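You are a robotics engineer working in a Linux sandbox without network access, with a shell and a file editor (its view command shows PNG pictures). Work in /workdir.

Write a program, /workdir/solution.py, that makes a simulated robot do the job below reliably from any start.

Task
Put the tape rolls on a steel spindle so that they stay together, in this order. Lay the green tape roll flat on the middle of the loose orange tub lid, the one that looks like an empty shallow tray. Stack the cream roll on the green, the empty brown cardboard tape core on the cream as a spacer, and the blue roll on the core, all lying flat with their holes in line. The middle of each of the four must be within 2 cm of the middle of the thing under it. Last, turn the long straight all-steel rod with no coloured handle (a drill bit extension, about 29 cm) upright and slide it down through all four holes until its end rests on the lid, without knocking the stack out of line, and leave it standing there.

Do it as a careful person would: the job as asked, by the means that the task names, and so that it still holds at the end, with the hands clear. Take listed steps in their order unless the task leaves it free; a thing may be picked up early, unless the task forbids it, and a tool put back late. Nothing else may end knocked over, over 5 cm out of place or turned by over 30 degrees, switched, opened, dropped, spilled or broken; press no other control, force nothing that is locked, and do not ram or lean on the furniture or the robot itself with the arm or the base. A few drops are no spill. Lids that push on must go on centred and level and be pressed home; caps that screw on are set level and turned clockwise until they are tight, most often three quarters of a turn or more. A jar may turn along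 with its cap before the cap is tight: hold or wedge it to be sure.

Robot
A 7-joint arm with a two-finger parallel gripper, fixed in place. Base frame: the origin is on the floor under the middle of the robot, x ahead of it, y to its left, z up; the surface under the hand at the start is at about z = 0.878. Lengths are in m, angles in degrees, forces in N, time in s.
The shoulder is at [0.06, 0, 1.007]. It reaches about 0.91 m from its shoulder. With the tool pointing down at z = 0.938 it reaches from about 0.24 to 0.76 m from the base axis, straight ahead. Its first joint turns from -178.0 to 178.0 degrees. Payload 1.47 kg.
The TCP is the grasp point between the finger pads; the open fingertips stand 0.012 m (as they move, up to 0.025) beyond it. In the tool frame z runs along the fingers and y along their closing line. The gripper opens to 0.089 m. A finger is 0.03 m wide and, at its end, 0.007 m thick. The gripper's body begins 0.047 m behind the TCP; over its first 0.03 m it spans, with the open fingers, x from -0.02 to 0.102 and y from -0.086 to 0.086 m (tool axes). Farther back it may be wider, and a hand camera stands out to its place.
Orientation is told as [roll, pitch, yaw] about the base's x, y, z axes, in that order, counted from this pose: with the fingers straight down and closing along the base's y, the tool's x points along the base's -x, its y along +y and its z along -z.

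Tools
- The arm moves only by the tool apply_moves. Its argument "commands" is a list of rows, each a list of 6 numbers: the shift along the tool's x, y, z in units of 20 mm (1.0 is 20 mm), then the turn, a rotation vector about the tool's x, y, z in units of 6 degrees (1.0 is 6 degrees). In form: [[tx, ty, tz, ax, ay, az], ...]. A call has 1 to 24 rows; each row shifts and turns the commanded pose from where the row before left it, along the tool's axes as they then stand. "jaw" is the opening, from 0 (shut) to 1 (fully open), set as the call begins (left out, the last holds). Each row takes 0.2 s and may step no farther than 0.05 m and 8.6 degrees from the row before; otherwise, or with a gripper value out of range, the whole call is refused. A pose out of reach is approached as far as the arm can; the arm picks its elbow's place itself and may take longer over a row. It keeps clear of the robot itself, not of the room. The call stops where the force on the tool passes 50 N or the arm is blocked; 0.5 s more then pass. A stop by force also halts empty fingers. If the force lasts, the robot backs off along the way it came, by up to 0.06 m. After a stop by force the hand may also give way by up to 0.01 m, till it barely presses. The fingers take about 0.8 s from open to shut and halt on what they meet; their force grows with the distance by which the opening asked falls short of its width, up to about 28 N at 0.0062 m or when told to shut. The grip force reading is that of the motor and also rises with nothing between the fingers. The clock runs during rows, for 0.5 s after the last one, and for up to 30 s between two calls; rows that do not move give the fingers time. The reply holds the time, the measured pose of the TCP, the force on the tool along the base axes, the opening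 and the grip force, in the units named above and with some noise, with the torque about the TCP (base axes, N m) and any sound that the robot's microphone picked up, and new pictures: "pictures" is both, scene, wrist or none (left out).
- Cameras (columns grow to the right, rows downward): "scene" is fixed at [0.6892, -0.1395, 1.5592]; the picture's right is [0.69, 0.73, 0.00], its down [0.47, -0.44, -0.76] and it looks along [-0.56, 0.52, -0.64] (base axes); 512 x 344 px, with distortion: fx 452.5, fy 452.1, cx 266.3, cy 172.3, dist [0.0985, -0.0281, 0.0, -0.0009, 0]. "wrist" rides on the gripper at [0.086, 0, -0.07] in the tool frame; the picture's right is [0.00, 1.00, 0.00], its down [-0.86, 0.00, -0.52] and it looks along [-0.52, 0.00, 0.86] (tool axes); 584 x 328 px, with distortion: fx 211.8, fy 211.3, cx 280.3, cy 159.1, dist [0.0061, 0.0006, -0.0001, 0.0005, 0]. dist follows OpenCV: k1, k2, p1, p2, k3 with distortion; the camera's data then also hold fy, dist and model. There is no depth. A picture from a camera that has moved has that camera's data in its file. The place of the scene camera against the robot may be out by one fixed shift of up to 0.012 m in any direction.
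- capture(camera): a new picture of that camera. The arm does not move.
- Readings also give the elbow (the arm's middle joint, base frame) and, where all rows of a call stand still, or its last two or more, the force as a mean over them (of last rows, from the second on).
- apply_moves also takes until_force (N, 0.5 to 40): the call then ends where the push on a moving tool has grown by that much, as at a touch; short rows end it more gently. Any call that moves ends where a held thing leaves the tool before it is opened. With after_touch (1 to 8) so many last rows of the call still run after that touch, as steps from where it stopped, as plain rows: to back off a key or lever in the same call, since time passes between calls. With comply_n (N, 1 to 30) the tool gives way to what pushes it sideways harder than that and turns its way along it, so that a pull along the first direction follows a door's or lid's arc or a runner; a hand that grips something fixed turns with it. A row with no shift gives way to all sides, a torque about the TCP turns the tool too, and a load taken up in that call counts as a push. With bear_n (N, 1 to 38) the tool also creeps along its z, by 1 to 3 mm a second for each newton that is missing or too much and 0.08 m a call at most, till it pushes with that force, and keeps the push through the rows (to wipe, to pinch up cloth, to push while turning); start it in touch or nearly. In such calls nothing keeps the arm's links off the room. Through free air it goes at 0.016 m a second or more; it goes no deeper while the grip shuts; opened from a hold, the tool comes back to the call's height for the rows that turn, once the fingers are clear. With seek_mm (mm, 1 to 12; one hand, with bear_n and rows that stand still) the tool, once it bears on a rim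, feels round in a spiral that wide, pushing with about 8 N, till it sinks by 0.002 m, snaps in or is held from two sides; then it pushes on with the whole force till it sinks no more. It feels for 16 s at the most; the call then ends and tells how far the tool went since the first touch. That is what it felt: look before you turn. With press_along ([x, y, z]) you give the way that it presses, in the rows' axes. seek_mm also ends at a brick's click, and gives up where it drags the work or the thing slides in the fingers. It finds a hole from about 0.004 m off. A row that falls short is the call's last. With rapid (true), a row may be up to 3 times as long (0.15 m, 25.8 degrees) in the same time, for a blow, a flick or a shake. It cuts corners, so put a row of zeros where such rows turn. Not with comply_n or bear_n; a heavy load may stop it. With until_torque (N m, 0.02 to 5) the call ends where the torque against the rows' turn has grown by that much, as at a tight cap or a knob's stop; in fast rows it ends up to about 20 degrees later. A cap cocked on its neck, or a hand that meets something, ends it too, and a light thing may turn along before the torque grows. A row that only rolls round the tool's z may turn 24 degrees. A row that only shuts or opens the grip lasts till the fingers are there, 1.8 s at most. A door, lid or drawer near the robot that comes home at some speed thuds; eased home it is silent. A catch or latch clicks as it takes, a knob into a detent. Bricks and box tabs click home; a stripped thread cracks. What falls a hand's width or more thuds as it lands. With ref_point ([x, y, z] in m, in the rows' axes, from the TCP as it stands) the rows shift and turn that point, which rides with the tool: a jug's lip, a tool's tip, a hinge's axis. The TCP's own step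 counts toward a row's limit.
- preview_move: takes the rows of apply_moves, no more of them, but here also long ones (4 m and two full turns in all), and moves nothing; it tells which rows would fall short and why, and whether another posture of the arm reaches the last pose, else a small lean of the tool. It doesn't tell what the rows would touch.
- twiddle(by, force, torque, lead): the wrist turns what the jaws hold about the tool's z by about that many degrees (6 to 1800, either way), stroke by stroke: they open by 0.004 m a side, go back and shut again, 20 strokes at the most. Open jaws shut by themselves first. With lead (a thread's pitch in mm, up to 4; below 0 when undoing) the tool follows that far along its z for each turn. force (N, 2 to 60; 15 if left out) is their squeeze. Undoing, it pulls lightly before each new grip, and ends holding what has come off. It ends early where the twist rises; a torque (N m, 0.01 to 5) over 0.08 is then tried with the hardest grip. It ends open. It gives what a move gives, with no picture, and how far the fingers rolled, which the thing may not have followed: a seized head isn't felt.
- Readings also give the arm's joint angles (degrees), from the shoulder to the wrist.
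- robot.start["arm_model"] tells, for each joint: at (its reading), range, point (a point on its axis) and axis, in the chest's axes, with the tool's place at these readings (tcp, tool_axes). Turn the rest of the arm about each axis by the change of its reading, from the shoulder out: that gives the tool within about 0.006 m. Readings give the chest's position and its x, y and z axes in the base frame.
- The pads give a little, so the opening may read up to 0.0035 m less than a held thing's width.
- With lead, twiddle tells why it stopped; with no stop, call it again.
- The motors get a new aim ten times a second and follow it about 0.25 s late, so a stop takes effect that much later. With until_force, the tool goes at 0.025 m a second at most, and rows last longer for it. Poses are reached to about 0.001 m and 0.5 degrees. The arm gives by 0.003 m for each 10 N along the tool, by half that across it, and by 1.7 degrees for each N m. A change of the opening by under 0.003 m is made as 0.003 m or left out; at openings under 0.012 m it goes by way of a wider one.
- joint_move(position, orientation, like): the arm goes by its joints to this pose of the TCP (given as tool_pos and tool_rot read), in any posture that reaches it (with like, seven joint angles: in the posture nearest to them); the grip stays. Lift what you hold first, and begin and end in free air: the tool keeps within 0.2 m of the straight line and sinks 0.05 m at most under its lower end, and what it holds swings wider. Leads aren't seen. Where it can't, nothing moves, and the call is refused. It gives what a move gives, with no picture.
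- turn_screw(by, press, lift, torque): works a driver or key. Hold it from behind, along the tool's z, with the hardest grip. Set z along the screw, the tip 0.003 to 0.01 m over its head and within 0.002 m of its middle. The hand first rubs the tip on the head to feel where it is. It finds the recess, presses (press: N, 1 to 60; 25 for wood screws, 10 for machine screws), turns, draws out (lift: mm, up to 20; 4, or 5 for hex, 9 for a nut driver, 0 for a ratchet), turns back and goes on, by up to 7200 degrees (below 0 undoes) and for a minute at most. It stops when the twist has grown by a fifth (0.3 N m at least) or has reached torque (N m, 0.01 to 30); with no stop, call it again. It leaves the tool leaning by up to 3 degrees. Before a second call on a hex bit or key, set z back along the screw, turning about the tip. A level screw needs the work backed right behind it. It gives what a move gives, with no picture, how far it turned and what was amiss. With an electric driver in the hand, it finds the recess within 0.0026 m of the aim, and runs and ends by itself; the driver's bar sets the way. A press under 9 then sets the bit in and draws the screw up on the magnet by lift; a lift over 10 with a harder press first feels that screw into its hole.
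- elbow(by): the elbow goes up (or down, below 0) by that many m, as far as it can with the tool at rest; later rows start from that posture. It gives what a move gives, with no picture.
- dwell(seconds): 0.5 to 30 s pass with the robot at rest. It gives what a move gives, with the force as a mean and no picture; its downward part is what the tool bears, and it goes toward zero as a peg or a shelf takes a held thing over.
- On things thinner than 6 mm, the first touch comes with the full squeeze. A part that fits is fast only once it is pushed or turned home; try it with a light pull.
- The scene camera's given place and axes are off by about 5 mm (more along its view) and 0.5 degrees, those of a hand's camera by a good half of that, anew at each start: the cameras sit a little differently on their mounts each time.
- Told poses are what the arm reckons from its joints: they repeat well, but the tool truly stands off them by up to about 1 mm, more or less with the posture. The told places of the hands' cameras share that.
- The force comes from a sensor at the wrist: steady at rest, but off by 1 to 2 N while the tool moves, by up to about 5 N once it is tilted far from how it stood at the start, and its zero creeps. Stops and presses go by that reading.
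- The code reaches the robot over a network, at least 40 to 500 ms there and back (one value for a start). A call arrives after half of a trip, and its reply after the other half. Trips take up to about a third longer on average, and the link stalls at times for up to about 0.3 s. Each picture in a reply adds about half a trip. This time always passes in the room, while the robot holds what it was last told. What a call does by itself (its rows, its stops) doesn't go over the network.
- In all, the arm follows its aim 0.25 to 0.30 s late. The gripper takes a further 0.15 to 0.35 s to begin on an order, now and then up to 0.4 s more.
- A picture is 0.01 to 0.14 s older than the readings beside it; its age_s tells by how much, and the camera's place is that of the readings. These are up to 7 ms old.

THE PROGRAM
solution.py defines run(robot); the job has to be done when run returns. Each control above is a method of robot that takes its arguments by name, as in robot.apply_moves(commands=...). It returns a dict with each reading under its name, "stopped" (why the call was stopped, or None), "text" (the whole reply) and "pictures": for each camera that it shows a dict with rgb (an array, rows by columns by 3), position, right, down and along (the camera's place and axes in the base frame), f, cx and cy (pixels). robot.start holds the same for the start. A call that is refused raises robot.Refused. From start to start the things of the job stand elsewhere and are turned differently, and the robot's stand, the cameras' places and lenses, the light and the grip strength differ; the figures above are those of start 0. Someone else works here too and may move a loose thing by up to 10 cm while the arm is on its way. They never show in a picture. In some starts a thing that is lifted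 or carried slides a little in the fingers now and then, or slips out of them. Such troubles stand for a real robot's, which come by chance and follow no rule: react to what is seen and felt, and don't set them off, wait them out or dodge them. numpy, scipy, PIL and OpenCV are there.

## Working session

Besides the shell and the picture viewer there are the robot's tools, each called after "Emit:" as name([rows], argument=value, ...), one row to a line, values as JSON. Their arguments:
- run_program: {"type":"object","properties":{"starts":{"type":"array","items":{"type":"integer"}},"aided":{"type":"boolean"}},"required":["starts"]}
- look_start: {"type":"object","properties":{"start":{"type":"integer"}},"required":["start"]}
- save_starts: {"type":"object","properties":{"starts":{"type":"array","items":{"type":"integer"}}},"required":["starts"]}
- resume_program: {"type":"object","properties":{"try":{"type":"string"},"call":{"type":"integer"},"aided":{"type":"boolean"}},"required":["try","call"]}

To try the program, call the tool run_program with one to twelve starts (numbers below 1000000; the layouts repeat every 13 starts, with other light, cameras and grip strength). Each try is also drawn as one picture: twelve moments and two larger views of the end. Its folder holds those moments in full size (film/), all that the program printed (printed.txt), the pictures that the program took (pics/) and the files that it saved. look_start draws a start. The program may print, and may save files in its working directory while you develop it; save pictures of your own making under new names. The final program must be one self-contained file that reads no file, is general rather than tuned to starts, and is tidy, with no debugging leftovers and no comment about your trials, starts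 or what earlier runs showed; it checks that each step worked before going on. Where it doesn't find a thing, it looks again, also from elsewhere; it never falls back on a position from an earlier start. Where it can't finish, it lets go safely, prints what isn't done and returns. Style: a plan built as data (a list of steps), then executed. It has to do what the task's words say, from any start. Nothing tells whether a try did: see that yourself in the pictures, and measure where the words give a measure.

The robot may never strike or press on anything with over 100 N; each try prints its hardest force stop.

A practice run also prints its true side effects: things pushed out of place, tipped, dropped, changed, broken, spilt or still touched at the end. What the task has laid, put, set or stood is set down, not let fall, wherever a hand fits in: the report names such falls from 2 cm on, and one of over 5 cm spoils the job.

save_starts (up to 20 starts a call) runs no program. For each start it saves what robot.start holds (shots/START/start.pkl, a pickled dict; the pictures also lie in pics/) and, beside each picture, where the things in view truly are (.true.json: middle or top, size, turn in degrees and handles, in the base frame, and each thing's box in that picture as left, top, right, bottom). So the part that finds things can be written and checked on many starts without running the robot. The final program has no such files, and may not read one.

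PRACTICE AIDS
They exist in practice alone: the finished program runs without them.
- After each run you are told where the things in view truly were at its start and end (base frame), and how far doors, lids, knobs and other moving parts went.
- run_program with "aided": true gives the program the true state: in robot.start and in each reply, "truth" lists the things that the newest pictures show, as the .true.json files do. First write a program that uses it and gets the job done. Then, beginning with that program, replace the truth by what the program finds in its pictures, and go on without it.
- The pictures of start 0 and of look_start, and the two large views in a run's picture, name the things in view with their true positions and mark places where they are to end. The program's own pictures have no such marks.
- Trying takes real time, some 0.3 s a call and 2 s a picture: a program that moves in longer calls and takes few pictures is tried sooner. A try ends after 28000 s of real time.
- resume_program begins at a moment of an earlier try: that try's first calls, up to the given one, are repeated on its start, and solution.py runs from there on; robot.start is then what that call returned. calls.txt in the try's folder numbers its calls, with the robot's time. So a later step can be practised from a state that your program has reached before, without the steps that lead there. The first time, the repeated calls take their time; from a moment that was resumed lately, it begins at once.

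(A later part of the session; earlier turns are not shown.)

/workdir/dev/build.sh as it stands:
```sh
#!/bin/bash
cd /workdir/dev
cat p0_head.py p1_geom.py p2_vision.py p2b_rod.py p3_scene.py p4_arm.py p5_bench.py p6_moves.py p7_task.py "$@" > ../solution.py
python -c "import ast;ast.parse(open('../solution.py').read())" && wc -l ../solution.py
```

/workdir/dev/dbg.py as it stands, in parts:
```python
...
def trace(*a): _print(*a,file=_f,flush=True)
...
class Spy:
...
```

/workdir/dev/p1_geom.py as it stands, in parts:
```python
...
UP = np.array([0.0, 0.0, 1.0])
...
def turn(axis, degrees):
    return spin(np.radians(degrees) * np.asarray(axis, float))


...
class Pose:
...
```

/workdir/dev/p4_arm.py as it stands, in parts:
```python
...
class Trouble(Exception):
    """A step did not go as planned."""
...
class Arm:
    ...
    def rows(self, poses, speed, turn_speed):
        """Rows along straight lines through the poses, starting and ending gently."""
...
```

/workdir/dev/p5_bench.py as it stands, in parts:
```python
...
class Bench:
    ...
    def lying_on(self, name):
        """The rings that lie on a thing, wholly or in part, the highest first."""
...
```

Emit:
run_program(starts=[16,17,18,19,20,21,22,23], aided=true)

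```text
start 16: the program ran to its end; ended at 244 s after 135 calls; force stops 0; side effects: none; picture: runs/011_start16/film.png
truly, at the start (base frame, m): tape roll middle [0.396, 0.24, 0.916], turned 45.0 degrees; tub lid middle [0.304, 0.361, 0.903], turned 135.0 degrees; tape roll middle [0.17, 0.413, 0.909], turned 138.0 degrees; spent tape roll middle [0.49, 0.348, 0.916], turned 45.0 degrees; tape roll middle [0.559, 0.502, 0.922], turned 45.0 degrees; drill bit extension middle [0.38, 0.519, 0.904], turned 22.0 degrees; water bottle middle [0.104, 0.529, 0.992], turned 65.0 degrees; small mixing paddle middle [0.189, 0.613, 0.909], turned -39.0 degrees; spare cabinet panel middle [0.469, 0.575, 0.888], turned 44.0 degrees
truly, at the end (base frame, m): tape roll middle [0.304, 0.36, 0.927], turned 56.0 degrees; tub lid middle [0.304, 0.361, 0.903], turned 135.0 degrees; tape roll middle [0.306, 0.36, 0.957], turned -156.0 degrees; spent tape roll middle [0.308, 0.361, 0.987], turned 55.0 degrees; tape roll middle [0.309, 0.36, 1.029], turned 55.0 degrees; drill bit extension middle [0.31, 0.359, 1.046], turned -125.0 degrees; nail set middle [0.64, 0.407, 0.905], turned -17.0 degrees; hose swivel middle [0.682, 0.47, 0.913], turned 25.0 degrees; spare cabinet panel middle [0.469, 0.575, 0.888], turned 44.0 degrees; nut driver middle [0.658, 0.566, 0.908], turned 31.0 degrees; water bottle cap middle [0.104, 0.53, 1.095], turned 65.0 degrees
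truly, parts that move: grey caulking gun trigger turns from 0 (shut) to 26 (open) degrees: -0 at the start, -0 to -0 on the way, -0 at the end
Done.

start 17: the program ran to its end; ended at 289 s after 135 calls; force stops 0; side effects: none; picture: runs/011_start17/film.png
truly, at the start (base frame, m): tape roll middle [0.431, 0.205, 0.916], turned 45.0 degrees; tub lid middle [0.339, 0.325, 0.903], turned 135.0 degrees; tape roll middle [0.219, 0.417, 0.909], turned 45.0 degrees; spent tape roll middle [0.542, 0.29, 0.916], turned -37.0 degrees; tape roll middle [0.594, 0.467, 0.922], turned 45.0 degrees; drill bit extension middle [0.415, 0.484, 0.904], turned 22.0 degrees; water bottle cap middle [0.14, 0.494, 1.095], turned 65.0 degrees; water bottle middle [0.14, 0.494, 0.992], turned 65.0 degrees; small mixing paddle middle [0.225, 0.578, 0.909], turned -39.0 degrees; half sandpaper sheet middle [0.081, 0.675, 0.975], its own corners [[0.082, 0.568, 0.975], [0.185, 0.704, 0.975], [0.081, 0.782, 0.976], [-0.022, 0.647, 0.975]], 100% lying open; patch compound tub middle [0.089, 0.682, 0.926], turned 49.0 degrees
truly, at the end (base frame, m): tape roll middle [0.338, 0.324, 0.927], turned 56.0 degrees; tub lid middle [0.34, 0.326, 0.903], turned 135.0 degrees; tape roll middle [0.339, 0.323, 0.957], turned 56.0 degrees; spent tape roll middle [0.338, 0.322, 0.987], turned -26.0 degrees; tape roll middle [0.337, 0.32, 1.029], turned 45.0 degrees; drill bit extension middle [0.34, 0.316, 1.046], turned -131.0 degrees; nail set middle [0.675, 0.371, 0.905], turned -17.0 degrees; spray bottle trigger middle [0.793, 0.167, 0.982], turned to -0.0 degrees (shut 0.0, open 24.0); sandpaper pack middle [0.677, 0.03, 0.882], turned 43.0 degrees; hose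 swivel middle [0.718, 0.435, 0.913], turned 25.0 degrees; spare cabinet panel middle [0.504, 0.539, 0.888], turned 44.0 degrees; nut driver middle [0.693, 0.53, 0.908], turned 31.0 degrees; water bottle cap middle [0.14, 0.494, 1.095], turned 65.0 degrees
truly, parts that move: spray bottle trigger turns from 0 (shut) to 24 (open) degrees: -0 at the start, -0 to -0 on the way, -0 at the end
Done.

start 18: the program ran to its end; ended at 269 s after 140 calls; force stops 0; side effects: none; picture: runs/011_start18/film.png
truly, at the start (base frame, m): tape roll middle [0.431, 0.205, 0.916], turned 45.0 degrees; tub lid middle [0.339, 0.325, 0.903], turned 135.0 degrees; tape roll middle [0.219, 0.417, 0.909], turned 45.0 degrees; spent tape roll middle [0.56, 0.29, 0.916], turned -151.0 degrees; tape roll middle [0.594, 0.467, 0.922], turned 45.0 degrees; drill bit extension middle [0.415, 0.484, 0.904], turned 22.0 degrees; sandpaper pack middle [0.677, 0.03, 0.882], turned 43.0 degrees
truly, at the end (base frame, m): tape roll middle [0.337, 0.324, 0.927], turned 44.0 degrees; tub lid middle [0.34, 0.326, 0.903], turned 135.0 degrees; tape roll middle [0.339, 0.323, 0.957], turned 56.0 degrees; spent tape roll middle [0.34, 0.322, 0.987], turned -147.0 degrees; tape roll middle [0.338, 0.32, 1.029], turned 35.0 degrees; drill bit extension middle [0.334, 0.323, 1.046], turned -131.0 degrees; nail set middle [0.675, 0.371, 0.905], turned -17.0 degrees; spray bottle trigger middle [0.793, 0.167, 0.982], turned to -0.0 degrees (shut 0.0, open 24.0); sandpaper pack middle [0.677, 0.03, 0.882], turned 43.0 degrees; hose swivel middle [0.718, 0.435, 0.913], turned 25.0 degrees; spare cabinet panel middle [0.504, 0.539, 0.888], turned 44.0 degrees; nut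 driver middle [0.693, 0.53, 0.908], turned 31.0 degrees; water bottle cap middle [0.14, 0.494, 1.095], turned 65.0 degrees
truly, parts that move: spray bottle trigger turns from 0 (shut) to 24 (open) degrees: -0 at the start, -0 to -0 on the way, -0 at the end; grey caulking gun trigger turns from 0 (shut) to 26 (open) degrees: -0 at the start, -0 to -0 on the way, -0 at the end
stack the core on the cream roll: the core is not where it was
Done.

start 19: the program ran to its end; ended at 308 s after 153 calls; force stops 0; side effects: none; picture: runs/011_start19/film.png
truly, at the start (base frame, m): tape roll middle [0.396, 0.17, 0.916], turned 45.0 degrees; tub lid middle [0.304, 0.29, 0.903], turned 135.0 degrees; tape roll middle [0.155, 0.339, 0.909], turned 46.0 degrees; spent tape roll middle [0.49, 0.277, 0.916], turned 45.0 degrees; tape roll middle [0.559, 0.431, 0.922], turned 45.0 degrees; drill bit extension middle [0.38, 0.448, 0.904], turned 22.0 degrees; sandpaper pack middle [0.642, -0.006, 0.882], turned 43.0 degrees; spray bottle trigger middle [0.758, 0.131, 0.982], turned to -0.0 degrees (shut 0.0, open 24.0)
truly, at the end (base frame, m): tape roll middle [0.309, 0.286, 0.927], turned 87.0 degrees; tub lid middle [0.307, 0.288, 0.903], turned 134.0 degrees; tape roll middle [0.311, 0.286, 0.957], turned 89.0 degrees; spent tape roll middle [0.311, 0.285, 0.987], turned 62.0 degrees; tape roll middle [0.312, 0.285, 1.029], turned 56.0 degrees; drill bit extension middle [0.313, 0.283, 1.046], turned -132.0 degrees; nail set middle [0.64, 0.336, 0.905], turned -17.0 degrees; spray bottle trigger middle [0.758, 0.131, 0.982], turned to -0.0 degrees (shut 0.0, open 24.0); sandpaper pack middle [0.642, -0.006, 0.882], turned 43.0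 degrees; hose swivel middle [0.682, 0.399, 0.913], turned 25.0 degrees; spare cabinet panel middle [0.469, 0.504, 0.888], turned 44.0 degrees; nut driver middle [0.658, 0.495, 0.908], turned 31.0 degrees
truly, parts that move: spray bottle trigger turns from 0 (shut) to 24 (open) degrees: -0 at the start, -0 to -0 on the way, -0 at the end
Done.

start 20: the program ran to its end; ended at 258 s after 134 calls; force stops 0; side effects: none; picture: runs/011_start20/film.png
truly, at the start (base frame, m): tape roll middle [0.396, 0.099, 0.916], turned 45.0 degrees; tub lid middle [0.304, 0.219, 0.903], turned 135.0 degrees; tape roll middle [0.206, 0.317, 0.909], turned -133.0 degrees; spent tape roll middle [0.49, 0.207, 0.916], turned 45.0 degrees; tape roll middle [0.559, 0.361, 0.922], turned 45.0 degrees; drill bit extension middle [0.38, 0.378, 0.904], turned 22.0 degrees; sandpaper pack middle [0.642, -0.077, 0.882], turned 43.0 degrees; spray bottle trigger middle [0.758, 0.06, 0.982], turned to -0.0 degrees (shut 0.0, open 24.0); nail set middle [0.64, 0.265, 0.905], turned -17.0 degrees
truly, at the end (base frame, m): tape roll middle [0.305, 0.217, 0.927], turned 65.0 degrees; tub lid middle [0.305, 0.22, 0.903], turned 135.0 degrees; tape roll middle [0.307, 0.217, 0.957], turned -112.0 degrees; spent tape roll middle [0.308, 0.217, 0.987], turned 55.0 degrees; tape roll middle [0.309, 0.216, 1.029], turned 22.0 degrees; drill bit extension middle [0.309, 0.216, 1.046], turned -139.0 degrees; nail set middle [0.64, 0.265, 0.905], turned -17.0 degrees; sandpaper pack middle [0.642, -0.077, 0.882], turned 43.0 degrees; spray bottle trigger middle [0.758, 0.06, 0.982], turned to -0.0 degrees (shut 0.0, open 24.0); hose swivel middle [0.682, 0.329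, 0.913], turned 25.0 degrees; spare cabinet panel middle [0.469, 0.433, 0.888], turned 44.0 degrees; water bottle cap middle [0.104, 0.388, 1.095], turned 65.0 degrees
truly, parts that move: spray bottle trigger turns from 0 (shut) to 24 (open) degrees: -0 at the start, -0 to -0 on the way, -0 at the end
Done.

start 21: the program ran to its end; ended at 265 s after 139 calls; force stops 0; side effects: none; picture: runs/011_start21/film.png
truly, at the start (base frame, m): tape roll middle [0.325, 0.17, 0.916], turned 45.0 degrees; tub lid middle [0.191, 0.272, 0.903], turned 131.0 degrees; tape roll middle [0.113, 0.382, 0.909], turned 45.0 degrees; spent tape roll middle [0.419, 0.277, 0.916], turned 45.0 degrees; tape roll middle [0.488, 0.431, 0.922], turned 45.0 degrees; drill bit extension middle [0.309, 0.448, 0.904], turned 22.0 degrees; spray bottle trigger middle [0.687, 0.131, 0.982], turned to -0.0 degrees (shut 0.0, open 24.0); sandpaper pack middle [0.571, -0.006, 0.882], turned 43.0 degrees; nail set middle [0.569, 0.336, 0.905], turned -17.0 degrees
truly, at the end (base frame, m): tape roll middle [0.19, 0.271, 0.927], turned 45.0 degrees; tub lid middle [0.192, 0.272, 0.903], turned 131.0 degrees; tape roll middle [0.19, 0.27, 0.957], turned 33.0 degrees; spent tape roll middle [0.192, 0.272, 0.987], turned 158.0 degrees; tape roll middle [0.192, 0.271, 1.029], turned -1.0 degrees; drill bit extension middle [0.194, 0.27, 1.046], turned -131.0 degrees; nail set middle [0.569, 0.336, 0.905], turned -17.0 degrees; spray bottle trigger middle [0.687, 0.131, 0.982], turned to -0.0 degrees (shut 0.0, open 24.0); sandpaper pack middle [0.571, -0.006, 0.882], turned 43.0 degrees; hose swivel middle [0.612, 0.4, 0.913], turned 25.0 degrees; spare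 cabinet panel middle [0.398, 0.504, 0.888], turned 44.0 degrees; water bottle cap middle [0.033, 0.459, 1.095], turned 65.0 degrees; nut driver middle [0.587, 0.495, 0.908], turned 31.0 degrees; water bottle middle [0.034, 0.459, 0.992], turned 65.0 degrees
truly, parts that move: spray bottle trigger turns from 0 (shut) to 24 (open) degrees: -0 at the start, -0 to -0 on the way, -0 at the end
stack the core on the cream roll: the core is not where it was
Done.

start 22: the program ran to its end; ended at 292 s after 133 calls; force stops 0; side effects: none; picture: runs/011_start22/film.png
truly, at the start (base frame, m): tape roll middle [0.325, 0.17, 0.916], turned 45.0 degrees; tub lid middle [0.204, 0.272, 0.903], turned -34.0 degrees; tape roll middle [0.113, 0.382, 0.909], turned 45.0 degrees; spent tape roll middle [0.419, 0.277, 0.916], turned 45.0 degrees; tape roll middle [0.488, 0.431, 0.922], turned 45.0 degrees; drill bit extension middle [0.309, 0.448, 0.904], turned 22.0 degrees; water bottle cap middle [0.033, 0.459, 1.095], turned 65.0 degrees; nail set middle [0.569, 0.336, 0.905], turned -17.0 degrees; sandpaper pack middle [0.571, -0.006, 0.882], turned 43.0 degrees
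truly, at the end (base frame, m): tape roll middle [0.204, 0.271, 0.927], turned 67.0 degrees; tub lid middle [0.204, 0.272, 0.903], turned -34.0 degrees; tape roll middle [0.205, 0.27, 0.957], turned 45.0 degrees; spent tape roll middle [0.205, 0.269, 0.987], turned 69.0 degrees; tape roll middle [0.206, 0.267, 1.029], turned 45.0 degrees; drill bit extension middle [0.206, 0.267, 1.046], turned -119.0 degrees; nail set middle [0.569, 0.336, 0.905], turned -17.0 degrees; spray bottle trigger middle [0.687, 0.131, 0.982], turned to -0.0 degrees (shut 0.0, open 24.0); sandpaper pack middle [0.571, -0.006, 0.882], turned 43.0 degrees; hose swivel middle [0.612, 0.4, 0.913], turned 25.0 degrees; spare cabinet panel middle [0.398, 0.504, 0.888], turned 44.0 degrees; nut driver middle [0.587, 0.495, 0.908], turned 31.0 degrees; water bottle cap middle [0.033, 0.459, 1.095], turned 65.0 degrees
truly, parts that move: spray bottle trigger turns from 0 (shut) to 24 (open) degrees: -0 at the start, -0 to -0 on the way, -0 at the end
Done.

start 23: the program ran to its end; ended at 246 s after 134 calls; force stops 0; side effects: none; picture: runs/011_start23/film.png
truly, at the start (base frame, m): tape roll middle [0.431, 0.134, 0.916], turned 45.0 degrees; tub lid middle [0.307, 0.204, 0.903], turned -44.0 degrees; tape roll middle [0.219, 0.346, 0.909], turned 45.0 degrees; spent tape roll middle [0.525, 0.242, 0.916], turned 45.0 degrees; tape roll middle [0.594, 0.396, 0.922], turned 45.0 degrees; drill bit extension middle [0.415, 0.413, 0.904], turned 22.0 degrees; water bottle cap middle [0.14, 0.423, 1.095], turned 65.0 degrees; water bottle middle [0.14, 0.423, 0.992], turned 65.0 degrees; half sandpaper sheet middle [0.081, 0.605, 0.975], its own corners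 [[0.082, 0.498, 0.975], [0.185, 0.633, 0.975], [0.081, 0.712, 0.976], [-0.022, 0.576, 0.975]], 100% lying open; small mixing paddle middle [0.225, 0.507, 0.909], turned -39.0 degrees; patch compound tub middle [0.089, 0.612, 0.926], turned 49.0 degrees
truly, at the end (base frame, m): tape roll middle [0.306, 0.202, 0.927], turned 69.0 degrees; tub lid middle [0.307, 0.204, 0.903], turned -44.0 degrees; tape roll middle [0.306, 0.201, 0.957], turned 20.0 degrees; spent tape roll middle [0.307, 0.202, 0.987], turned 46.0 degrees; tape roll middle [0.307, 0.202, 1.029], turned 45.0 degrees; drill bit extension middle [0.31, 0.2, 1.046], turned -141.0 degrees; sandpaper pack middle [0.677, -0.041, 0.882], turned 43.0 degrees; nail set middle [0.675, 0.301, 0.905], turned -17.0 degrees
truly, parts that move: spray bottle trigger turns from 0 (shut) to 24 (open) degrees: -0 at the start, -0 to -0 on the way, -0 at the end; grey caulking gun trigger turns from 0 (shut) to 26 (open) degrees: -0 at the start, -0 to -0 on the way, -0 at the end
Done.
```

```bash
cd /workdir/dev; cat t11.py; python t11.py '011_*'; grep -h "^     rod" ../runs/011_*/trace.txt | cut -c1-110; grep -h "covered" ../runs/011_*/trace.txt | grep err | awk '{gsub(/[\[\]]/," ");print}' | awk '{for(i=1;i<=NF;i++) if($i=="err"){e=sqrt($(i+1)^2+$(i+2)^2); if(e>5) print}}' | head
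```

```text
from lg import *
for d in sorted(glob.glob('/workdir/runs/'+sys.argv[1])):
    L=pickle.load(open(d+'/log.pkl','rb'))
    E=np.array([r['elbow'] for t,k,r in L]); i=E[:,2].argmin()
    ring=[j for j,(t,k,r) in enumerate(L) if 'rod' not in t and 'inspect' not in t]; j=ring[E[ring,2].argmin()]
    print(d[-10:],'low elbow',E[i]*1000,L[i][0][-30:],'| rings',E[j]*1000,L[j][0][-30:])
    T={}; out=[]; last=None
    for t,k,r in L:
        for x in r.get('truth') or []: T[key(x)]=x
        if r['grasp_force']>15 and T:
            tool=tool_of(r); n=min([n for n in T if n in RINGS+['rod']],key=lambda n:np.linalg.norm(np.array(T[n]['centre'])-tool.p)) if 'rod' not in t else 'rod'
            p=tool.inner(np.array(T[n]['centre']))*1000
            if last is None or last[0]!=n or np.linalg.norm(p-last[1])>2.5: out.append('%s%s'%(n,np.round(p).astype(int))); last=(n,p)
    print('    ',' '.join(out))
11_start16 low elbow [ 230.8  183.  1168. ] stack_ring/pick_ring/travel | rings [ 230.8  183.  1168. ] stack_ring/pick_ring/travel
     green[  0 -45  13] cream[  1 -44  19] core[  0 -54  13] blue[  0 -45  18] rod[-52   0  20]
11_start17 low elbow [ 248.   168.1 1165.9] stack_ring/pick_ring/travel | rings [ 248.   168.1 1165.9] stack_ring/pick_ring/travel
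     green[  1 -45  14] cream[  0 -45  19] core[ -1 -55  13] blue[ -1 -45  18] rod[-41   0  19]
11_start18 low elbow [ 246.   164.1 1171. ] stack_ring/pick_ring/travel | rings [ 246.   164.1 1171. ] stack_ring/pick_ring/travel
     green[  0 -45  13] cream[  0 -46  19] core[  1 -56  12] blue[  0 -46  18] blue[ -1 -45  21] rod[-43   0  20] rod[-42   0  22]
11_start19 low elbow [ 195.1  135.  1235. ] stack_ring/pick_ring/take | rings [ 195.1  135.  1235. ] stack_ring/pick_ring/take
     green[  0 -45  13] cream[  0 -44  19] core[ -2 -55  13] blue[ 0 44 17] rod[-53   0  20]
11_start20 low elbow [ 187.  -237.  1134.8] stand_rod/travel | rings [  69.8  214.9 1213.1] 
     green[  1 -45  13] cream[  0 -45  17] core[ -3 -54  14] blue[  0 -45  18] rod[-41   0  19]
11_start21 low elbow [ 178.9 -267.  1060.1] stand_rod/travel | rings [ 178.1  131.9 1245.9] stack_ring/pick_ring/take
     green[  0 -44  13] cream[  1 -44  18] core[ 2 54 13] blue[  1 -43  17] rod[-50   0  19]
11_start22 low elbow [ 231.9 -175.3 1175.2] stand_rod/look_at_load/look | rings [ -10.1 -153.2 1251.8] ing/set_ring_down/release/grip
     green[  1 -45  13] cream[  0 -44  20] core[ -1 -54  13] blue[  1 -44  19] rod[-52   0  21]
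11_start23 low elbow [ 169.2 -233.  1156.9] stand_rod/look_at_load/look | rings [ 214.   121.  1230.9] stack_ring/pick_ring/travel
     green[  0 -44  13] cream[ -1 -44  19] core[ -1 -54  12] blue[  0 -45  18] rod[-52   0  20]
     rod 0.99 rod [0.3801 0.5226 0.9042] tilt 0.0 err [0.1 3.6 0.2] true tilt 1 112.4
     rod 0.97 rod [0.3774 0.5291 0.9042] tilt 0.0 err [-2.6 10.1  0.2] true tilt 1 112.0
     rod 0.96 rod [0.3767 0.5309 0.9042] tilt 0.0 err [-3.3 11.9  0.2] true tilt 1 112.0
     rod 0.98 rod [0.4143 0.487  0.9041] tilt 0.0 err [-0.7  3.   0.1] true tilt 1 112.4
     rod 0.99 rod [0.4115 0.4913 0.9041] tilt 0.0 err [-3.5  7.3  0.1] true tilt 1 112.0
     rod 1.00 rod [0.4113 0.4944 0.9041] tilt 0.0 err [-3.7 10.4  0.1] true tilt 1 112.0
     rod 0.94 rod [0.4144 0.4858 0.9036] tilt 0.0 err [-0.6  1.8 -0.4] true tilt 1 112.8
     rod 0.99 rod [0.4118 0.4923 0.9036] tilt 0.0 err [-3.2  8.3 -0.4] true tilt 1 112.4
     rod 0.99 rod [0.4111 0.4942 0.9036] tilt 0.0 err [-3.9 10.2 -0.4] true tilt 1 112.0
     rod 0.98 rod [0.3812 0.4508 0.9042] tilt 0.0 err [1.2 2.8 0.2] true tilt 1 112.4
     rod 0.97 rod [0.3776 0.4569 0.9042] tilt 0.0 err [-2.4  8.9  0.2] true tilt 1 112.4
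     rod 0.97 rod [0.3769 0.4588 0.9042] tilt 0.0 err [-3.1 10.8  0.2] true tilt 1 112.0
     rod 0.94 rod [0.3804 0.382  0.9037] tilt 0.0 err [ 0.4  4.  -0.3] true tilt 1 112.8
     rod 0.98 rod [0.3782 0.3876 0.9037] tilt 0.0 err [-1.8  9.6 -0.3] true tilt 1 112.0
     rod 0.99 rod [0.3761 0.39   0.9037] tilt 0.0 err [-3.9 12.  -0.3] true tilt 1 112.0
     rod 0.91 rod [0.3092 0.4533 0.9038] tilt 0.0 err [ 0.2  5.3 -0.2] true tilt 1 112.8
     rod 0.98 rod [0.3061 0.4585 0.9038] tilt 0.0 err [-2.9 10.5 -0.2] true tilt 1 112.0
     rod 0.96 rod [0.3045 0.4621 0.9038] tilt 0.0 err [-4.5 14.1 -0.2] true tilt 1 112.4
     rod 0.99 rod [0.3084 0.4523 0.9045] tilt 0.0 err [-0.6  4.3  0.5] true tilt 1 113.6
     rod 0.98 rod [0.3065 0.4569 0.9045] tilt 0.0 err [-2.5  8.9  0.5] true tilt 1 112.4
     rod 0.96 rod [0.3054 0.4597 0.9045] tilt 0.0 err [-3.6 11.7  0.5] true tilt 1 112.0
     rod 0.99 rod [0.4158 0.417  0.9043] tilt 0.0 err [0.8 4.  0.3] true tilt 1 112.4
     rod 0.98 rod [0.4139 0.4216 0.9043] tilt 0.0 err [-1.1  8.6  0.3] true tilt 1 112.0
     rod 0.96 rod [0.4128 0.4244 0.9043] tilt 0.0 err [-2.2 11.4  0.3] true tilt 1 112.0
```

```bash
cd /workdir/runs; cut -c1-200 011_start19/trace.txt | sed -n '/pick_ring/,$p' | grep -v covered | head -90 | sed 's/stack_ring\///; s/ q \[.*\]//' 
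```

```text
#22 pick_ring/travel 49.5 [0.3626, 0.1402, 1.0095] [-0.3, -0.1, 131.0] F [0.0, 0.0, 0.2] w 0.0417 0.0  
#23 pick_ring/look 50.5 [0.3626, 0.1405, 1.0099] [-0.2, -0.1, 131.1] F [0.0, 0.1, 0.1] w 0.0417 0.1  
     measure True green [0.3971 0.1678 0.9189] tilt 0.0 err [ 1.1 -2.2  2.9] true tilt 0
     still core True 0.99 100 [ 0.7 -0.2  0.2]
#24 pick_ring 52.4 [0.3632, 0.1373, 0.9707] [-0.2, -0.1, 131.1] F [-0.1, 0.0, 0.1] w 0.0417 0.1  
#25 pick_ring/look 53.5 [0.3631, 0.1374, 0.971] [-0.3, -0.1, 131.1] F [-0.2, -0.2, 0.1] w 0.0417 0.0  
     measure True green [0.3971 0.1678 0.919 ] tilt 0.0 err [ 1.1 -2.2  3. ] true tilt 0
#26 pick_ring 54.9 [0.3633, 0.1381, 0.9705] [0.2, 0.2, 131.6] F [0.0, -0.1, 0.0] w 0.0417 0.2  
#27 pick_ring/take 57.2 [0.3634, 0.1378, 0.9437] [0.0, -0.1, 131.1] F [0.0, -0.2, -0.1] w 0.0417 0.0  
#28 pick_ring/take/feel_for_table 61.2 [0.3638, 0.1379, 0.922] [0.0, -0.1, 131.1] F [-0.1, 0.0, 0.5] w 0.0417 0.0 stopped in row 16: the force on the tool c
     table 0.89768838779754 [-0.0023  0.0019  0.003  -0.0033 -0.0003 -0.0002]
#29 pick_ring/take 62.5 [0.3623, 0.138, 0.9288] [-0.1, -0.1, 131.6] F [0.1, 0.0, -0.3] w 0.0417 0.1  
#30 pick_ring/take/grip 64.2 [0.3623, 0.138, 0.9289] [0.0, -0.1, 131.6] F [-0.6, -0.2, 1.0] w 0.0249 28.0  
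     * true green [0.396, 0.168, 0.916] 44.0 0
#31 pick_ring/take 65.6 [0.3619, 0.1379, 0.9441] [0.1, -0.1, 131.6] F [0.0, 0.0, -1.6] w 0.0249 27.6  
     * true green [0.395, 0.168, 0.931] 44.0 0
#32 pick_ring/look_at_load/look 66.7 [0.3619, 0.1379, 0.944] [0.1, -0.1, 131.6] F [0.1, 0.0, -1.6] w 0.0249 27.7  
     held green [0.3957 0.168  0.9301] tilt 0.1 err [-0.3 -0.  -0.9] true tilt 0 in hand [  0.  -45.3  13.8]
     options 32 [-0.0325 -0.0324 -0.0321 -0.0318]
     options 18 [0.9774 0.9774 0.9806 0.994 ]
#33 place_ring/travel 68.2 [0.3621, 0.1378, 0.9476] [0.1, -0.1, 131.6] F [0.1, 0.0, -1.6] w 0.0249 28.1  
     * true green [0.396, 0.168, 0.935] 44.0 0
#34 place_ring/travel 71.3 [0.3401, 0.3616, 0.9654] [-0.3, 0.2, 154.0] F [-0.3, -0.9, -1.6] w 0.0249 27.7  
     * true green [0.36, 0.402, 0.953] 66.0 1
#35 place_ring/look_at_load/look 72.4 [0.3402, 0.3607, 0.9653] [-0.1, 0.2, 154.0] F [-0.1, -0.2, -1.5] w 0.0249 28.0  
     held green [0.3601 0.4014 0.9514] tilt 0.2 err [ 0.1  0.4 -0.6] true tilt 1 in hand [  0.  -45.3  13.9]
     measure True lid [0.3051 0.2883 0.9034] tilt 0.0 err [ 1.1 -1.7  0.4] true tilt 0
     options 9 [0.9633 0.9793 0.9793 0.9793]
#36 place_ring/travel 74.9 [0.2848, 0.2478, 0.9613] [0.4, -0.2, 153.9] F [0.0, 0.1, -1.5] w 0.0249 28.0  
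     * true green [0.304, 0.288, 0.948] 66.0 0
#37 place_ring/look_at_load/look 76.0 [0.2849, 0.2486, 0.9618] [0.0, -0.2, 154.0] F [-0.1, -0.1, -1.5] w 0.0249 27.9  
     * true green [0.305, 0.289, 0.949] 66.0 0
     held green [0.3047 0.2893 0.9481] tilt 0.2 err [-0.3  0.3 -0.9] true tilt 0 in hand [  0.  -45.3  13.7]
     still lid True 0.96 47 [-0.1  0.1  0.2]
#38 place_ring/set_ring_down 77.4 [0.2851, 0.2471, 0.9529] [0.1, 0.2, 153.9] F [0.1, 0.0, -1.6] w 0.0249 27.6  
     * true green [0.305, 0.287, 0.94] 66.0 1
#39 place_ring/set_ring_down/lower 81.6 [0.2855, 0.247, 0.9399] [-0.3, 0.5, 154.4] F [-0.3, -0.1, 0.1] w 0.0249 27.6 stopped in row 17: the force on the tool 
     * true green [0.305, 0.288, 0.927] 67.0 1
#40 place_ring/set_ring_down/release/grip 83.5 [0.2857, 0.2469, 0.9399] [-0.2, -0.1, 154.4] F [0.0, -0.2, 0.1] w 0.0411 0.2  
     * true green [0.306, 0.287, 0.923] 66.0 5
#41 place_ring/set_ring_down/release 85.7 [0.285, 0.2466, 1.0199] [-0.3, 0.0, 154.4] F [0.1, -0.2, -0.2] w 0.0411 0.1  
#42 place_ring/set_ring_down/look 86.8 [0.2849, 0.2466, 1.0194] [-0.2, -0.1, 154.4] F [0.3, -0.1, -0.2] w 0.0411 0.1  
     measure True green [0.3074 0.2852 0.9246] tilt 4.8 err [ 1.4 -1.8  1.6] true tilt 5
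     options 28 [-0.042  -0.0417 -0.0417 -0.0417]
     options 1 [1.0185]
#43 pick_ring/travel 88.5 [0.2824, 0.2502, 1.0184] [1.7, 4.7, 154.4] F [0.2, -0.1, -0.1] w 0.0411 0.2  
#44 pick_ring/look 89.6 [0.2824, 0.2502, 1.0184] [1.7, 4.7, 154.4] F [0.2, -0.2, 0.0] w 0.0411 0.1  
     measure True green [0.3075 0.2854 0.9249] tilt 4.8 err [ 1.5 -1.6  1.9] true tilt 5
#45 pick_ring 91.5 [0.2847, 0.2478, 0.9773] [1.8, 4.4, 154.4] F [0.0, -0.2, 0.7] w 0.0411 0.1  
#46 pick_ring/look 92.6 [0.2855, 0.2475, 0.9777] [1.8, 4.2, 154.4] F [0.0, 0.0, 0.0] w 0.0411 0.2  
     measure True green [0.3073 0.2853 0.9248] tilt 4.8 err [ 1.3 -1.7  1.8] true tilt 5
#47 pick_ring 94.0 [0.2843, 0.2479, 0.9776] [1.7, 4.7, 154.4] F [0.2, -0.1, 0.0] w 0.0411 0.0  
#48 pick_ring/take 97.1 [0.2862, 0.2457, 0.9379] [1.7, 4.7, 154.4] F [0.1, 0.0, 0.0] w 0.0411 0.0  
#49 pick_ring/take/grip 98.9 [0.2862, 0.2457, 0.9382] [1.7, 4.7, 154.4] F [0.1, 0.0, 0.1] w 0.0252 28.3  
     * true green [0.306, 0.285, 0.923] 65.0 5
     * true lid [0.306, 0.287, 0.903] 134.0 0
#50 pick_ring/take 100.4 [0.2868, 0.2456, 0.953] [1.8, 4.7, 154.4] F [0.1, 0.0, -1.8] w 0.0252 28.1  
     * true green [0.307, 0.285, 0.938] 65.0 5
#51 pick_ring/look_at_load/look 101.4 [0.2868, 0.2456, 0.9527] [1.8, 4.7, 154.4] F [0.1, -0.1, -1.7] w 0.0252 28.0  
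     held green [0.3073 0.2855 0.9369] tilt 5.0 err [ 0.3  0.5 -1.1] true tilt 5 in hand [  0.  -45.3  14.4]
     options 32 [-0.054  -0.0504 -0.0345 -0.0342]
     options 9 [0.9665 0.9825 0.9825 0.9825]
#52 place_ring/travel 103.0 [0.2868, 0.2456, 0.9664] [1.8, 4.7, 154.4] F [0.2, 0.0, -1.7] w 0.0252 27.5  
     * true green [0.307, 0.285, 0.952] 65.0 5
#53 place_ring/travel 105.2 [0.3096, 0.3674, 0.967] [-0.2, -0.2, 176.6] F [0.1, 0.0, -1.3] w 0.0252 28.0  
     * true green [0.312, 0.412, 0.954] 87.0 1
#54 place_ring/look_at_load/look 106.2 [0.3091, 0.3673, 0.9667] [-0.2, -0.2, 176.6] F [0.0, -0.1, -1.5] w 0.0252 28.0  
     held green [0.3117 0.4126 0.9524] tilt 0.3 err [-0.3  0.6 -0.6] true tilt 1 in hand [  0.  -45.3  14.5]
     measure True lid [0.3076 0.286  0.9034] tilt 0.0 err [ 1.6 -1.   0.4] true tilt 0
     options 9 [0.9643 0.9803 0.9803 0.9803]
#55 place_ring/travel 108.7 [0.3056, 0.2405, 0.9624] [-0.1, -0.1, 177.2] F [0.0, 0.2, -1.6] w 0.0252 27.8  
     * true green [0.308, 0.286, 0.949] 88.0 0
#56 place_ring/look_at_load/look 109.8 [0.3058, 0.2409, 0.9623] [-0.1, -0.1, 177.2] F [-0.1, 0.1, -1.4] w 0.0252 28.2  
     held green [0.308  0.2862 0.9479] tilt 0.1 err [-0.   0.2 -1.1] true tilt 0 in hand [  0.  -45.3  14.5]
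     still lid True 0.95 53 [ 0.1  0.5 -0.3]
#57 place_ring/set_ring_down 111.3 [0.3057, 0.2407, 0.9541] [0.0, -0.1, 176.7] F [0.1, 0.1, -1.3] w 0.0252 27.9  
     * true green [0.308, 0.286, 0.94] 87.0 0
#58 place_ring/set_ring_down/lower 115.5 [0.3061, 0.241, 0.9409] [-0.1, 0.3, 176.7] F [0.2, 0.4, 0.2] w 0.0249 27.5 stopped in row 17: the force on the tool c
     * true green [0.309, 0.286, 0.928] 87.0 0
#59 place_ring/set_ring_down/release/grip 117.1 [0.3061, 0.241, 0.9409] [-0.1, 0.3, 176.7] F [0.1, 0.1, 0.1] w 0.0417 0.1  
#60 place_ring/set_ring_down/release 119.4 [0.3047, 0.2405, 1.0209] [-0.1, 0.3, 176.7] F [-0.1, -0.1, -0.1] w 0.0417 0.0  
#61 place_ring/set_ring_down/look 120.4 [0.3047, 0.2405, 1.0205] [-0.1, 0.2, 176.7] F [0.0, -0.1, -0.1] w 0.0417 0.0  
     measure True green [0.3101 0.2846 0.9285] tilt 0.0 err [ 2.1 -1.4  1.5] true tilt 0
     options 25 [-0.0419 -0.0415 -0.0412 -0.0392]
     options 17 [1.0139 1.0299 1.0299 1.0299]
#62 pick_ring/travel 123.2 [0.1662, 0.2936, 1.0079] [0.2, 0.1, -164.8] F [-0.1, 0.0, 0.0] w 0.0417 0.1  
#63 pick_ring/look 124.2 [0.1666, 0.2936, 1.008] [0.2, 0.0, -164.9] F [-0.1, 0.1, -0.1] w 0.0417 0.2  
     measure True cream [0.1565 0.3377 0.9099] tilt 0.0 err [ 1.5 -1.3  0.9] true tilt 0
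#64 pick_ring 126.1 [0.1683, 0.2944, 0.9671] [0.2, 0.0, -164.8] F [0.1, 0.0, 0.1] w 0.0417 0.0  
#65 pick_ring/look 127.1 [0.1682, 0.2944, 0.9674] [0.2, 0.1, -164.9] F [0.0, 0.1, 0.0] w 0.0417 0.1  
```

```bash
cd /workdir/dev; cat > mkinj.py <<'EOF'
import pickle,sys
plan=eval(sys.argv[1])
keys={round(pickle.load(open('/workdir/shots/%d/start.pkl'%s,'rb'))['pictures']['scene']['f'],2):v for s,v in plan.items()}
open('inj.py','w').write('''

# ======== fault injection (development only)
_PLAN=%r
_go=Spy.__getattr__
_state={}
def _frames():
    import sys
    f=sys._getframe(); out={}
    while f: out.setdefault(f.f_code.co_name,f); f=f.f_back
    return out
def _inj(self,name):
    go=_go(self,name)
    def g(**kw):
        todo=_state.setdefault('todo',[list(x) for x in _PLAN.get(round(self.start['pictures']['scene']['f'],2),[])])
        fr=_frames()
        if name=='apply_moves' and todo and 'bench' in fr['run'].f_locals.keys()|{'bench'}:
            kind,thing,where,nth,share=todo[0]
            b=next((f.f_locals['bench'] for f in fr.values() if 'bench' in f.f_locals),None)
            if kind=='drop' and b and b.held==thing and where in fr and len(kw['commands'])>3:
                todo[0][3]-=1
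                if nth==1:
                    todo.pop(0); rows=kw['commands']
                    r=go(**{**kw,'commands':rows[:max(1,int(share*len(rows)))]})
                    trace('=== DROP',thing)
                    go(commands=[[0.0]*6]*3,jaw=(r['width']+0.007)/0.089)
                    r=dict(go(commands=[[0.0]*6]*2,jaw=0.0)); r['stopped']='the held thing left the tool'
                    return r
            if kind=='belief' and b and where in fr and (nth is None or b.held==nth) and thing in b.poses:
                todo.pop(0); trace('=== BELIEF',thing)
                for n in [thing]+b.lying_on(thing):
                    b.poses[n]=Pose(b.poses[n].p+[share[0],share[1],0],turn(UP,share[2])@b.poses[n].R)
                raise Trouble('injected')
        return go(**kw)
    return g
Spy.__getattr__=_inj
'''%keys)
EOF
python mkinj.py "{24:[('drop','green','place_ring',2,0.6),('drop','blue','place_ring',2,0.5)],25:[('drop','cream','place_ring',3,0.6),('drop','rod','rod_standing_x',1,0.5)],26:[('drop','core','place_ring',3,0.9)],27:[('drop','blue','place_ring',4,0.7)]}"; ./build.sh dbg.py inj.py; grep -n "stand_rod\|pick_rod" ../runs/011_start20/trace.txt | cut -c1-130 | tail -28;  grep -n "place_ring" ../runs/011_start20/trace.txt | cut -c1-130 | tail -14
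```

```text
1731 ../solution.py
213:#104 stand_rod/find_rod/go_and_look/look 196.2 [0.363, 0.3744, 1.0748] [-0.2, 20.0, -157.9] F [-1.2, 0.5, -0.1] w 0.0887 0.0 q
217:#105 stand_rod/pick_rod/travel 199.9 [0.398, 0.3403, 1.0344] [0.3, 0.0, 112.6] F [-0.7, -0.4, -0.1] w 0.0355 0.1 q [68, 0, -23
218:#106 stand_rod/pick_rod/travel 201.0 [0.397, 0.3412, 1.0238] [-0.2, -0.1, 112.7] F [-0.6, 0.2, -0.2] w 0.0355 0.2 q [68, 0, -2
219:#107 stand_rod/pick_rod/look 201.9 [0.3974, 0.3412, 1.0242] [-0.2, -0.1, 112.7] F [-0.3, 0.0, 0.0] w 0.0355 0.0 q [68, 0, -23,
221:#108 stand_rod/pick_rod 203.7 [0.3973, 0.3402, 0.9733] [-0.3, 0.4, 112.2] F [-0.5, 0.3, 0.5] w 0.0355 0.0 q [67, 2, -22, 114, 
222:#109 stand_rod/pick_rod/look 204.6 [0.3975, 0.3402, 0.9737] [-0.3, 0.4, 112.2] F [-0.5, -0.1, 0.2] w 0.0355 0.1 q [67, 2, -22,
224:#110 stand_rod/pick_rod 205.9 [0.3967, 0.3399, 0.9739] [0.3, 0.0, 112.2] F [-0.7, 0.0, -0.1] w 0.0355 0.1 q [67, 2, -22, 114, 
225:#111 stand_rod/pick_rod 208.4 [0.3964, 0.3398, 0.9349] [-0.1, -0.1, 111.7] F [-0.4, 0.0, 0.2] w 0.0355 0.2 q [67, 4, -22, 118,
226:#112 stand_rod/pick_rod/feel_for_table 211.3 [0.3964, 0.3399, 0.9215] [-0.1, -0.1, 112.2] F [-0.5, -0.1, 0.7] w 0.0355 0.1 q [
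227:#113 stand_rod/pick_rod 212.4 [0.396, 0.3396, 0.9233] [-0.1, -0.1, 111.7] F [-0.7, -0.1, 0.2] w 0.0355 0.0 q [66, 4, -22, 120,
228:#114 stand_rod/pick_rod/take 213.6 [0.3972, 0.3404, 0.9234] [0.4, 0.0, 112.2] F [-0.5, -0.1, 0.0] w 0.0355 0.0 q [66, 5, -21, 
229:#115 stand_rod/pick_rod/take/grip 215.5 [0.397, 0.3404, 0.9234] [0.4, 0.0, 112.3] F [-0.6, -0.2, 0.0] w 0.0092 27.7 q [66, 5, 
230:#116 stand_rod/pick_rod/take 216.8 [0.3965, 0.3403, 0.9385] [0.4, 0.2, 112.1] F [-0.7, 0.1, -1.4] w 0.0092 27.9 q [66, 4, -21,
232:#117 stand_rod/pick_rod/look_at_load/look 217.7 [0.3964, 0.3404, 0.9382] [0.4, 0.2, 112.2] F [-0.6, 0.2, -1.5] w 0.0092 27.5 q
235:#118 stand_rod/travel 219.0 [0.3964, 0.3399, 0.9446] [0.4, 0.2, 112.2] F [-0.6, -0.3, -1.4] w 0.0092 28.0 q [66, 3, -21, 117, 
237:#119 stand_rod/travel 224.6 [0.4166, 0.1304, 1.1114] [0.2, 0.1, -83.2] F [-0.5, -0.1, -0.8] w 0.0092 28.3 q [76, -28, -42, 111
239:#120 stand_rod/travel 226.3 [0.4208, 0.087, 1.1138] [-0.2, 0.2, -49.5] F [-0.5, 0.0, -1.2] w 0.0092 28.1 q [81, -35, -47, 111,
242:#121 stand_rod/travel 229.7 [0.4219, 0.0878, 1.1156] [60.3, 89.8, 11.4] F [0.4, 0.3, -1.8] w 0.0092 27.9 q [107, -64, -92, 101
244:#122 stand_rod/look_at_load/look 230.6 [0.4218, 0.0879, 1.1158] [39.3, 89.7, -9.7] F [0.3, 0.1, -2.0] w 0.0092 27.6 q [107, -6
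247:#123 stand_rod/travel 232.4 [0.4217, 0.0879, 1.1265] [36.6, 89.7, -12.4] F [0.3, -0.2, -2.0] w 0.0092 27.4 q [107, -63, -91, 1
249:#124 stand_rod/travel 235.5 [0.3227, 0.201, 1.2786] [37.0, 89.7, -12.0] F [0.7, 0.2, -1.8] w 0.0092 28.2 q [96, -51, -66, 114,
251:#125 stand_rod/look_at_load/look 236.4 [0.3224, 0.201, 1.2786] [39.5, 89.7, -9.5] F [0.5, 0.1, -1.7] w 0.0092 28.0 q [96, -51,
252:#126 stand_rod/lower 242.0 [0.3225, 0.2011, 1.164] [132.3, 89.7, 83.2] F [0.3, 0.0, -1.5] w 0.0092 27.8 q [95, -53, -75, 126, 
254:#127 stand_rod/lower 245.5 [0.3221, 0.2016, 1.0981] [-133.4, 89.8, 177.5] F [0.5, 0.2, -1.6] w 0.0092 27.4 q [98, -54, -83, 13
256:#128 stand_rod/lower 249.0 [0.3225, 0.2015, 1.0871] [-145.9, 89.8, 165.0] F [0.0, 0.4, -0.3] w 0.0092 28.2 q [98, -54, -84, 13
258:#129 stand_rod/look_at_load/look 249.9 [0.3225, 0.2015, 1.0871] [-144.3, 89.7, 166.6] F [0.0, 0.5, -0.2] w 0.0092 28.0 q [98, 
259:#130 stand_rod/release/grip 251.7 [0.3225, 0.2015, 1.0871] [-143.9, 89.7, 167.0] F [0.2, 0.3, -0.4] w 0.0355 0.0 q [98, -54, -
260:#131 stand_rod/release 254.4 [0.4142, 0.0951, 1.0863] [-140.1, 89.7, 170.8] F [0.1, 0.3, -0.4] w 0.0355 0.1 q [106, -61, -96, 
152:#77 stack_ring/place_ring/set_ring_down/lower 143.8 [0.3282, 0.1672, 1.0009] [0.0, 0.3, -159.9] F [-0.7, -0.3, 1.3] w 0.0104 2
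154:#78 place_ring/set_ring_down/release/grip 145.5 [0.3282, 0.1672, 1.001] [0.0, 0.3, -159.9] F [-0.7, 0.0, 0.2] w 0.032 0.1 q [5
155:#79 stack_ring/place_ring/set_ring_down/release 147.6 [0.3276, 0.1669, 1.0798] [0.0, 0.3, -159.9] F [-0.4, 0.1, -0.3] w 0.032 
156:#80 stack_ring/place_ring/set_ring_down/look 148.7 [0.3277, 0.167, 1.0797] [0.0, 0.3, -159.9] F [-0.4, 0.0, -0.3] w 0.032 0.1 
180:#90 stack_ring/place_ring/travel 165.1 [0.5601, 0.3159, 0.9612] [0.0, -0.4, -179.6] F [-0.5, -0.1, -2.2] w 0.0248 27.7 q [49, 
182:#91 stack_ring/place_ring/travel 168.2 [0.3389, 0.2913, 1.0732] [0.0, 0.0, 157.8] F [-0.9, 0.0, -2.2] w 0.0248 28.1 q [64, -15
184:#92 stack_ring/place_ring/look_at_load/look 169.1 [0.3393, 0.2915, 1.0733] [0.0, 0.0, 157.9] F [-0.5, 0.0, -2.0] w 0.0248 27.7
188:#93 stack_ring/place_ring/travel 171.3 [0.2922, 0.1752, 1.0686] [0.0, 0.0, 157.9] F [-0.6, -0.2, -2.2] w 0.0248 27.5 q [60, -3
190:#94 stack_ring/place_ring/look_at_load/look 172.2 [0.2924, 0.1755, 1.0689] [0.0, 0.0, 157.9] F [-0.4, -0.1, -2.0] w 0.0248 28.
193:#95 stack_ring/place_ring/set_ring_down 173.5 [0.293, 0.1748, 1.062] [0.0, 0.0, 157.8] F [-0.7, 0.0, -2.0] w 0.0248 27.9 q [60
195:#96 stack_ring/place_ring/set_ring_down/lower 177.8 [0.2922, 0.1747, 1.0472] [-0.3, 0.2, 158.4] F [-0.6, 0.1, -1.4] w 0.0248 2
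197:#97 place_ring/set_ring_down/release/grip 179.3 [0.2922, 0.1746, 1.0473] [-0.3, 0.2, 158.4] F [-0.5, 0.0, 0.0] w 0.0417 0.1 q 
198:#98 stack_ring/place_ring/set_ring_down/release 181.4 [0.2922, 0.1748, 1.1269] [-0.3, 0.2, 158.4] F [-0.7, 0.0, -0.2] w 0.0417
199:#99 stack_ring/place_ring/set_ring_down/look 182.3 [0.2923, 0.1747, 1.1267] [-0.3, 0.2, 158.4] F [-0.7, -0.1, -0.1] w 0.0417 0
```

```bash
cd /workdir/dev; sed -i "s/len(kw\['commands'\])>3:/(np.linalg.norm(np.array(kw['commands'])[:,:3],axis=1).sum()>4.5 or np.linalg.norm(np.array(kw['commands'])[:,3:],axis=1).sum()>8):/" mkinj.py
python mkinj.py "{24:[('drop','green','place_ring',1,0.5),('drop','blue','place_ring',1,0.5)],25:[('drop','cream','place_ring',1,0.8),('drop','rod','stand_rod',1,0.3)],26:[('drop','core','place_ring',2,0.7)],27:[('drop','blue','place_ring',2,0.5)],28:[('belief','lid','place_ring','green',(0.05,0.06,20)),('belief','rod','pick_rod',None,(0.06,-0.04,15)),('drop','rod','lower',1,0.3)],29:[('belief','lid','place_ring','core',(-0.05,0.05,0)),('drop','rod','stand_rod',3,0.6)]}"; ./build.sh dbg.py inj.py
```

```text
1731 ../solution.py
```

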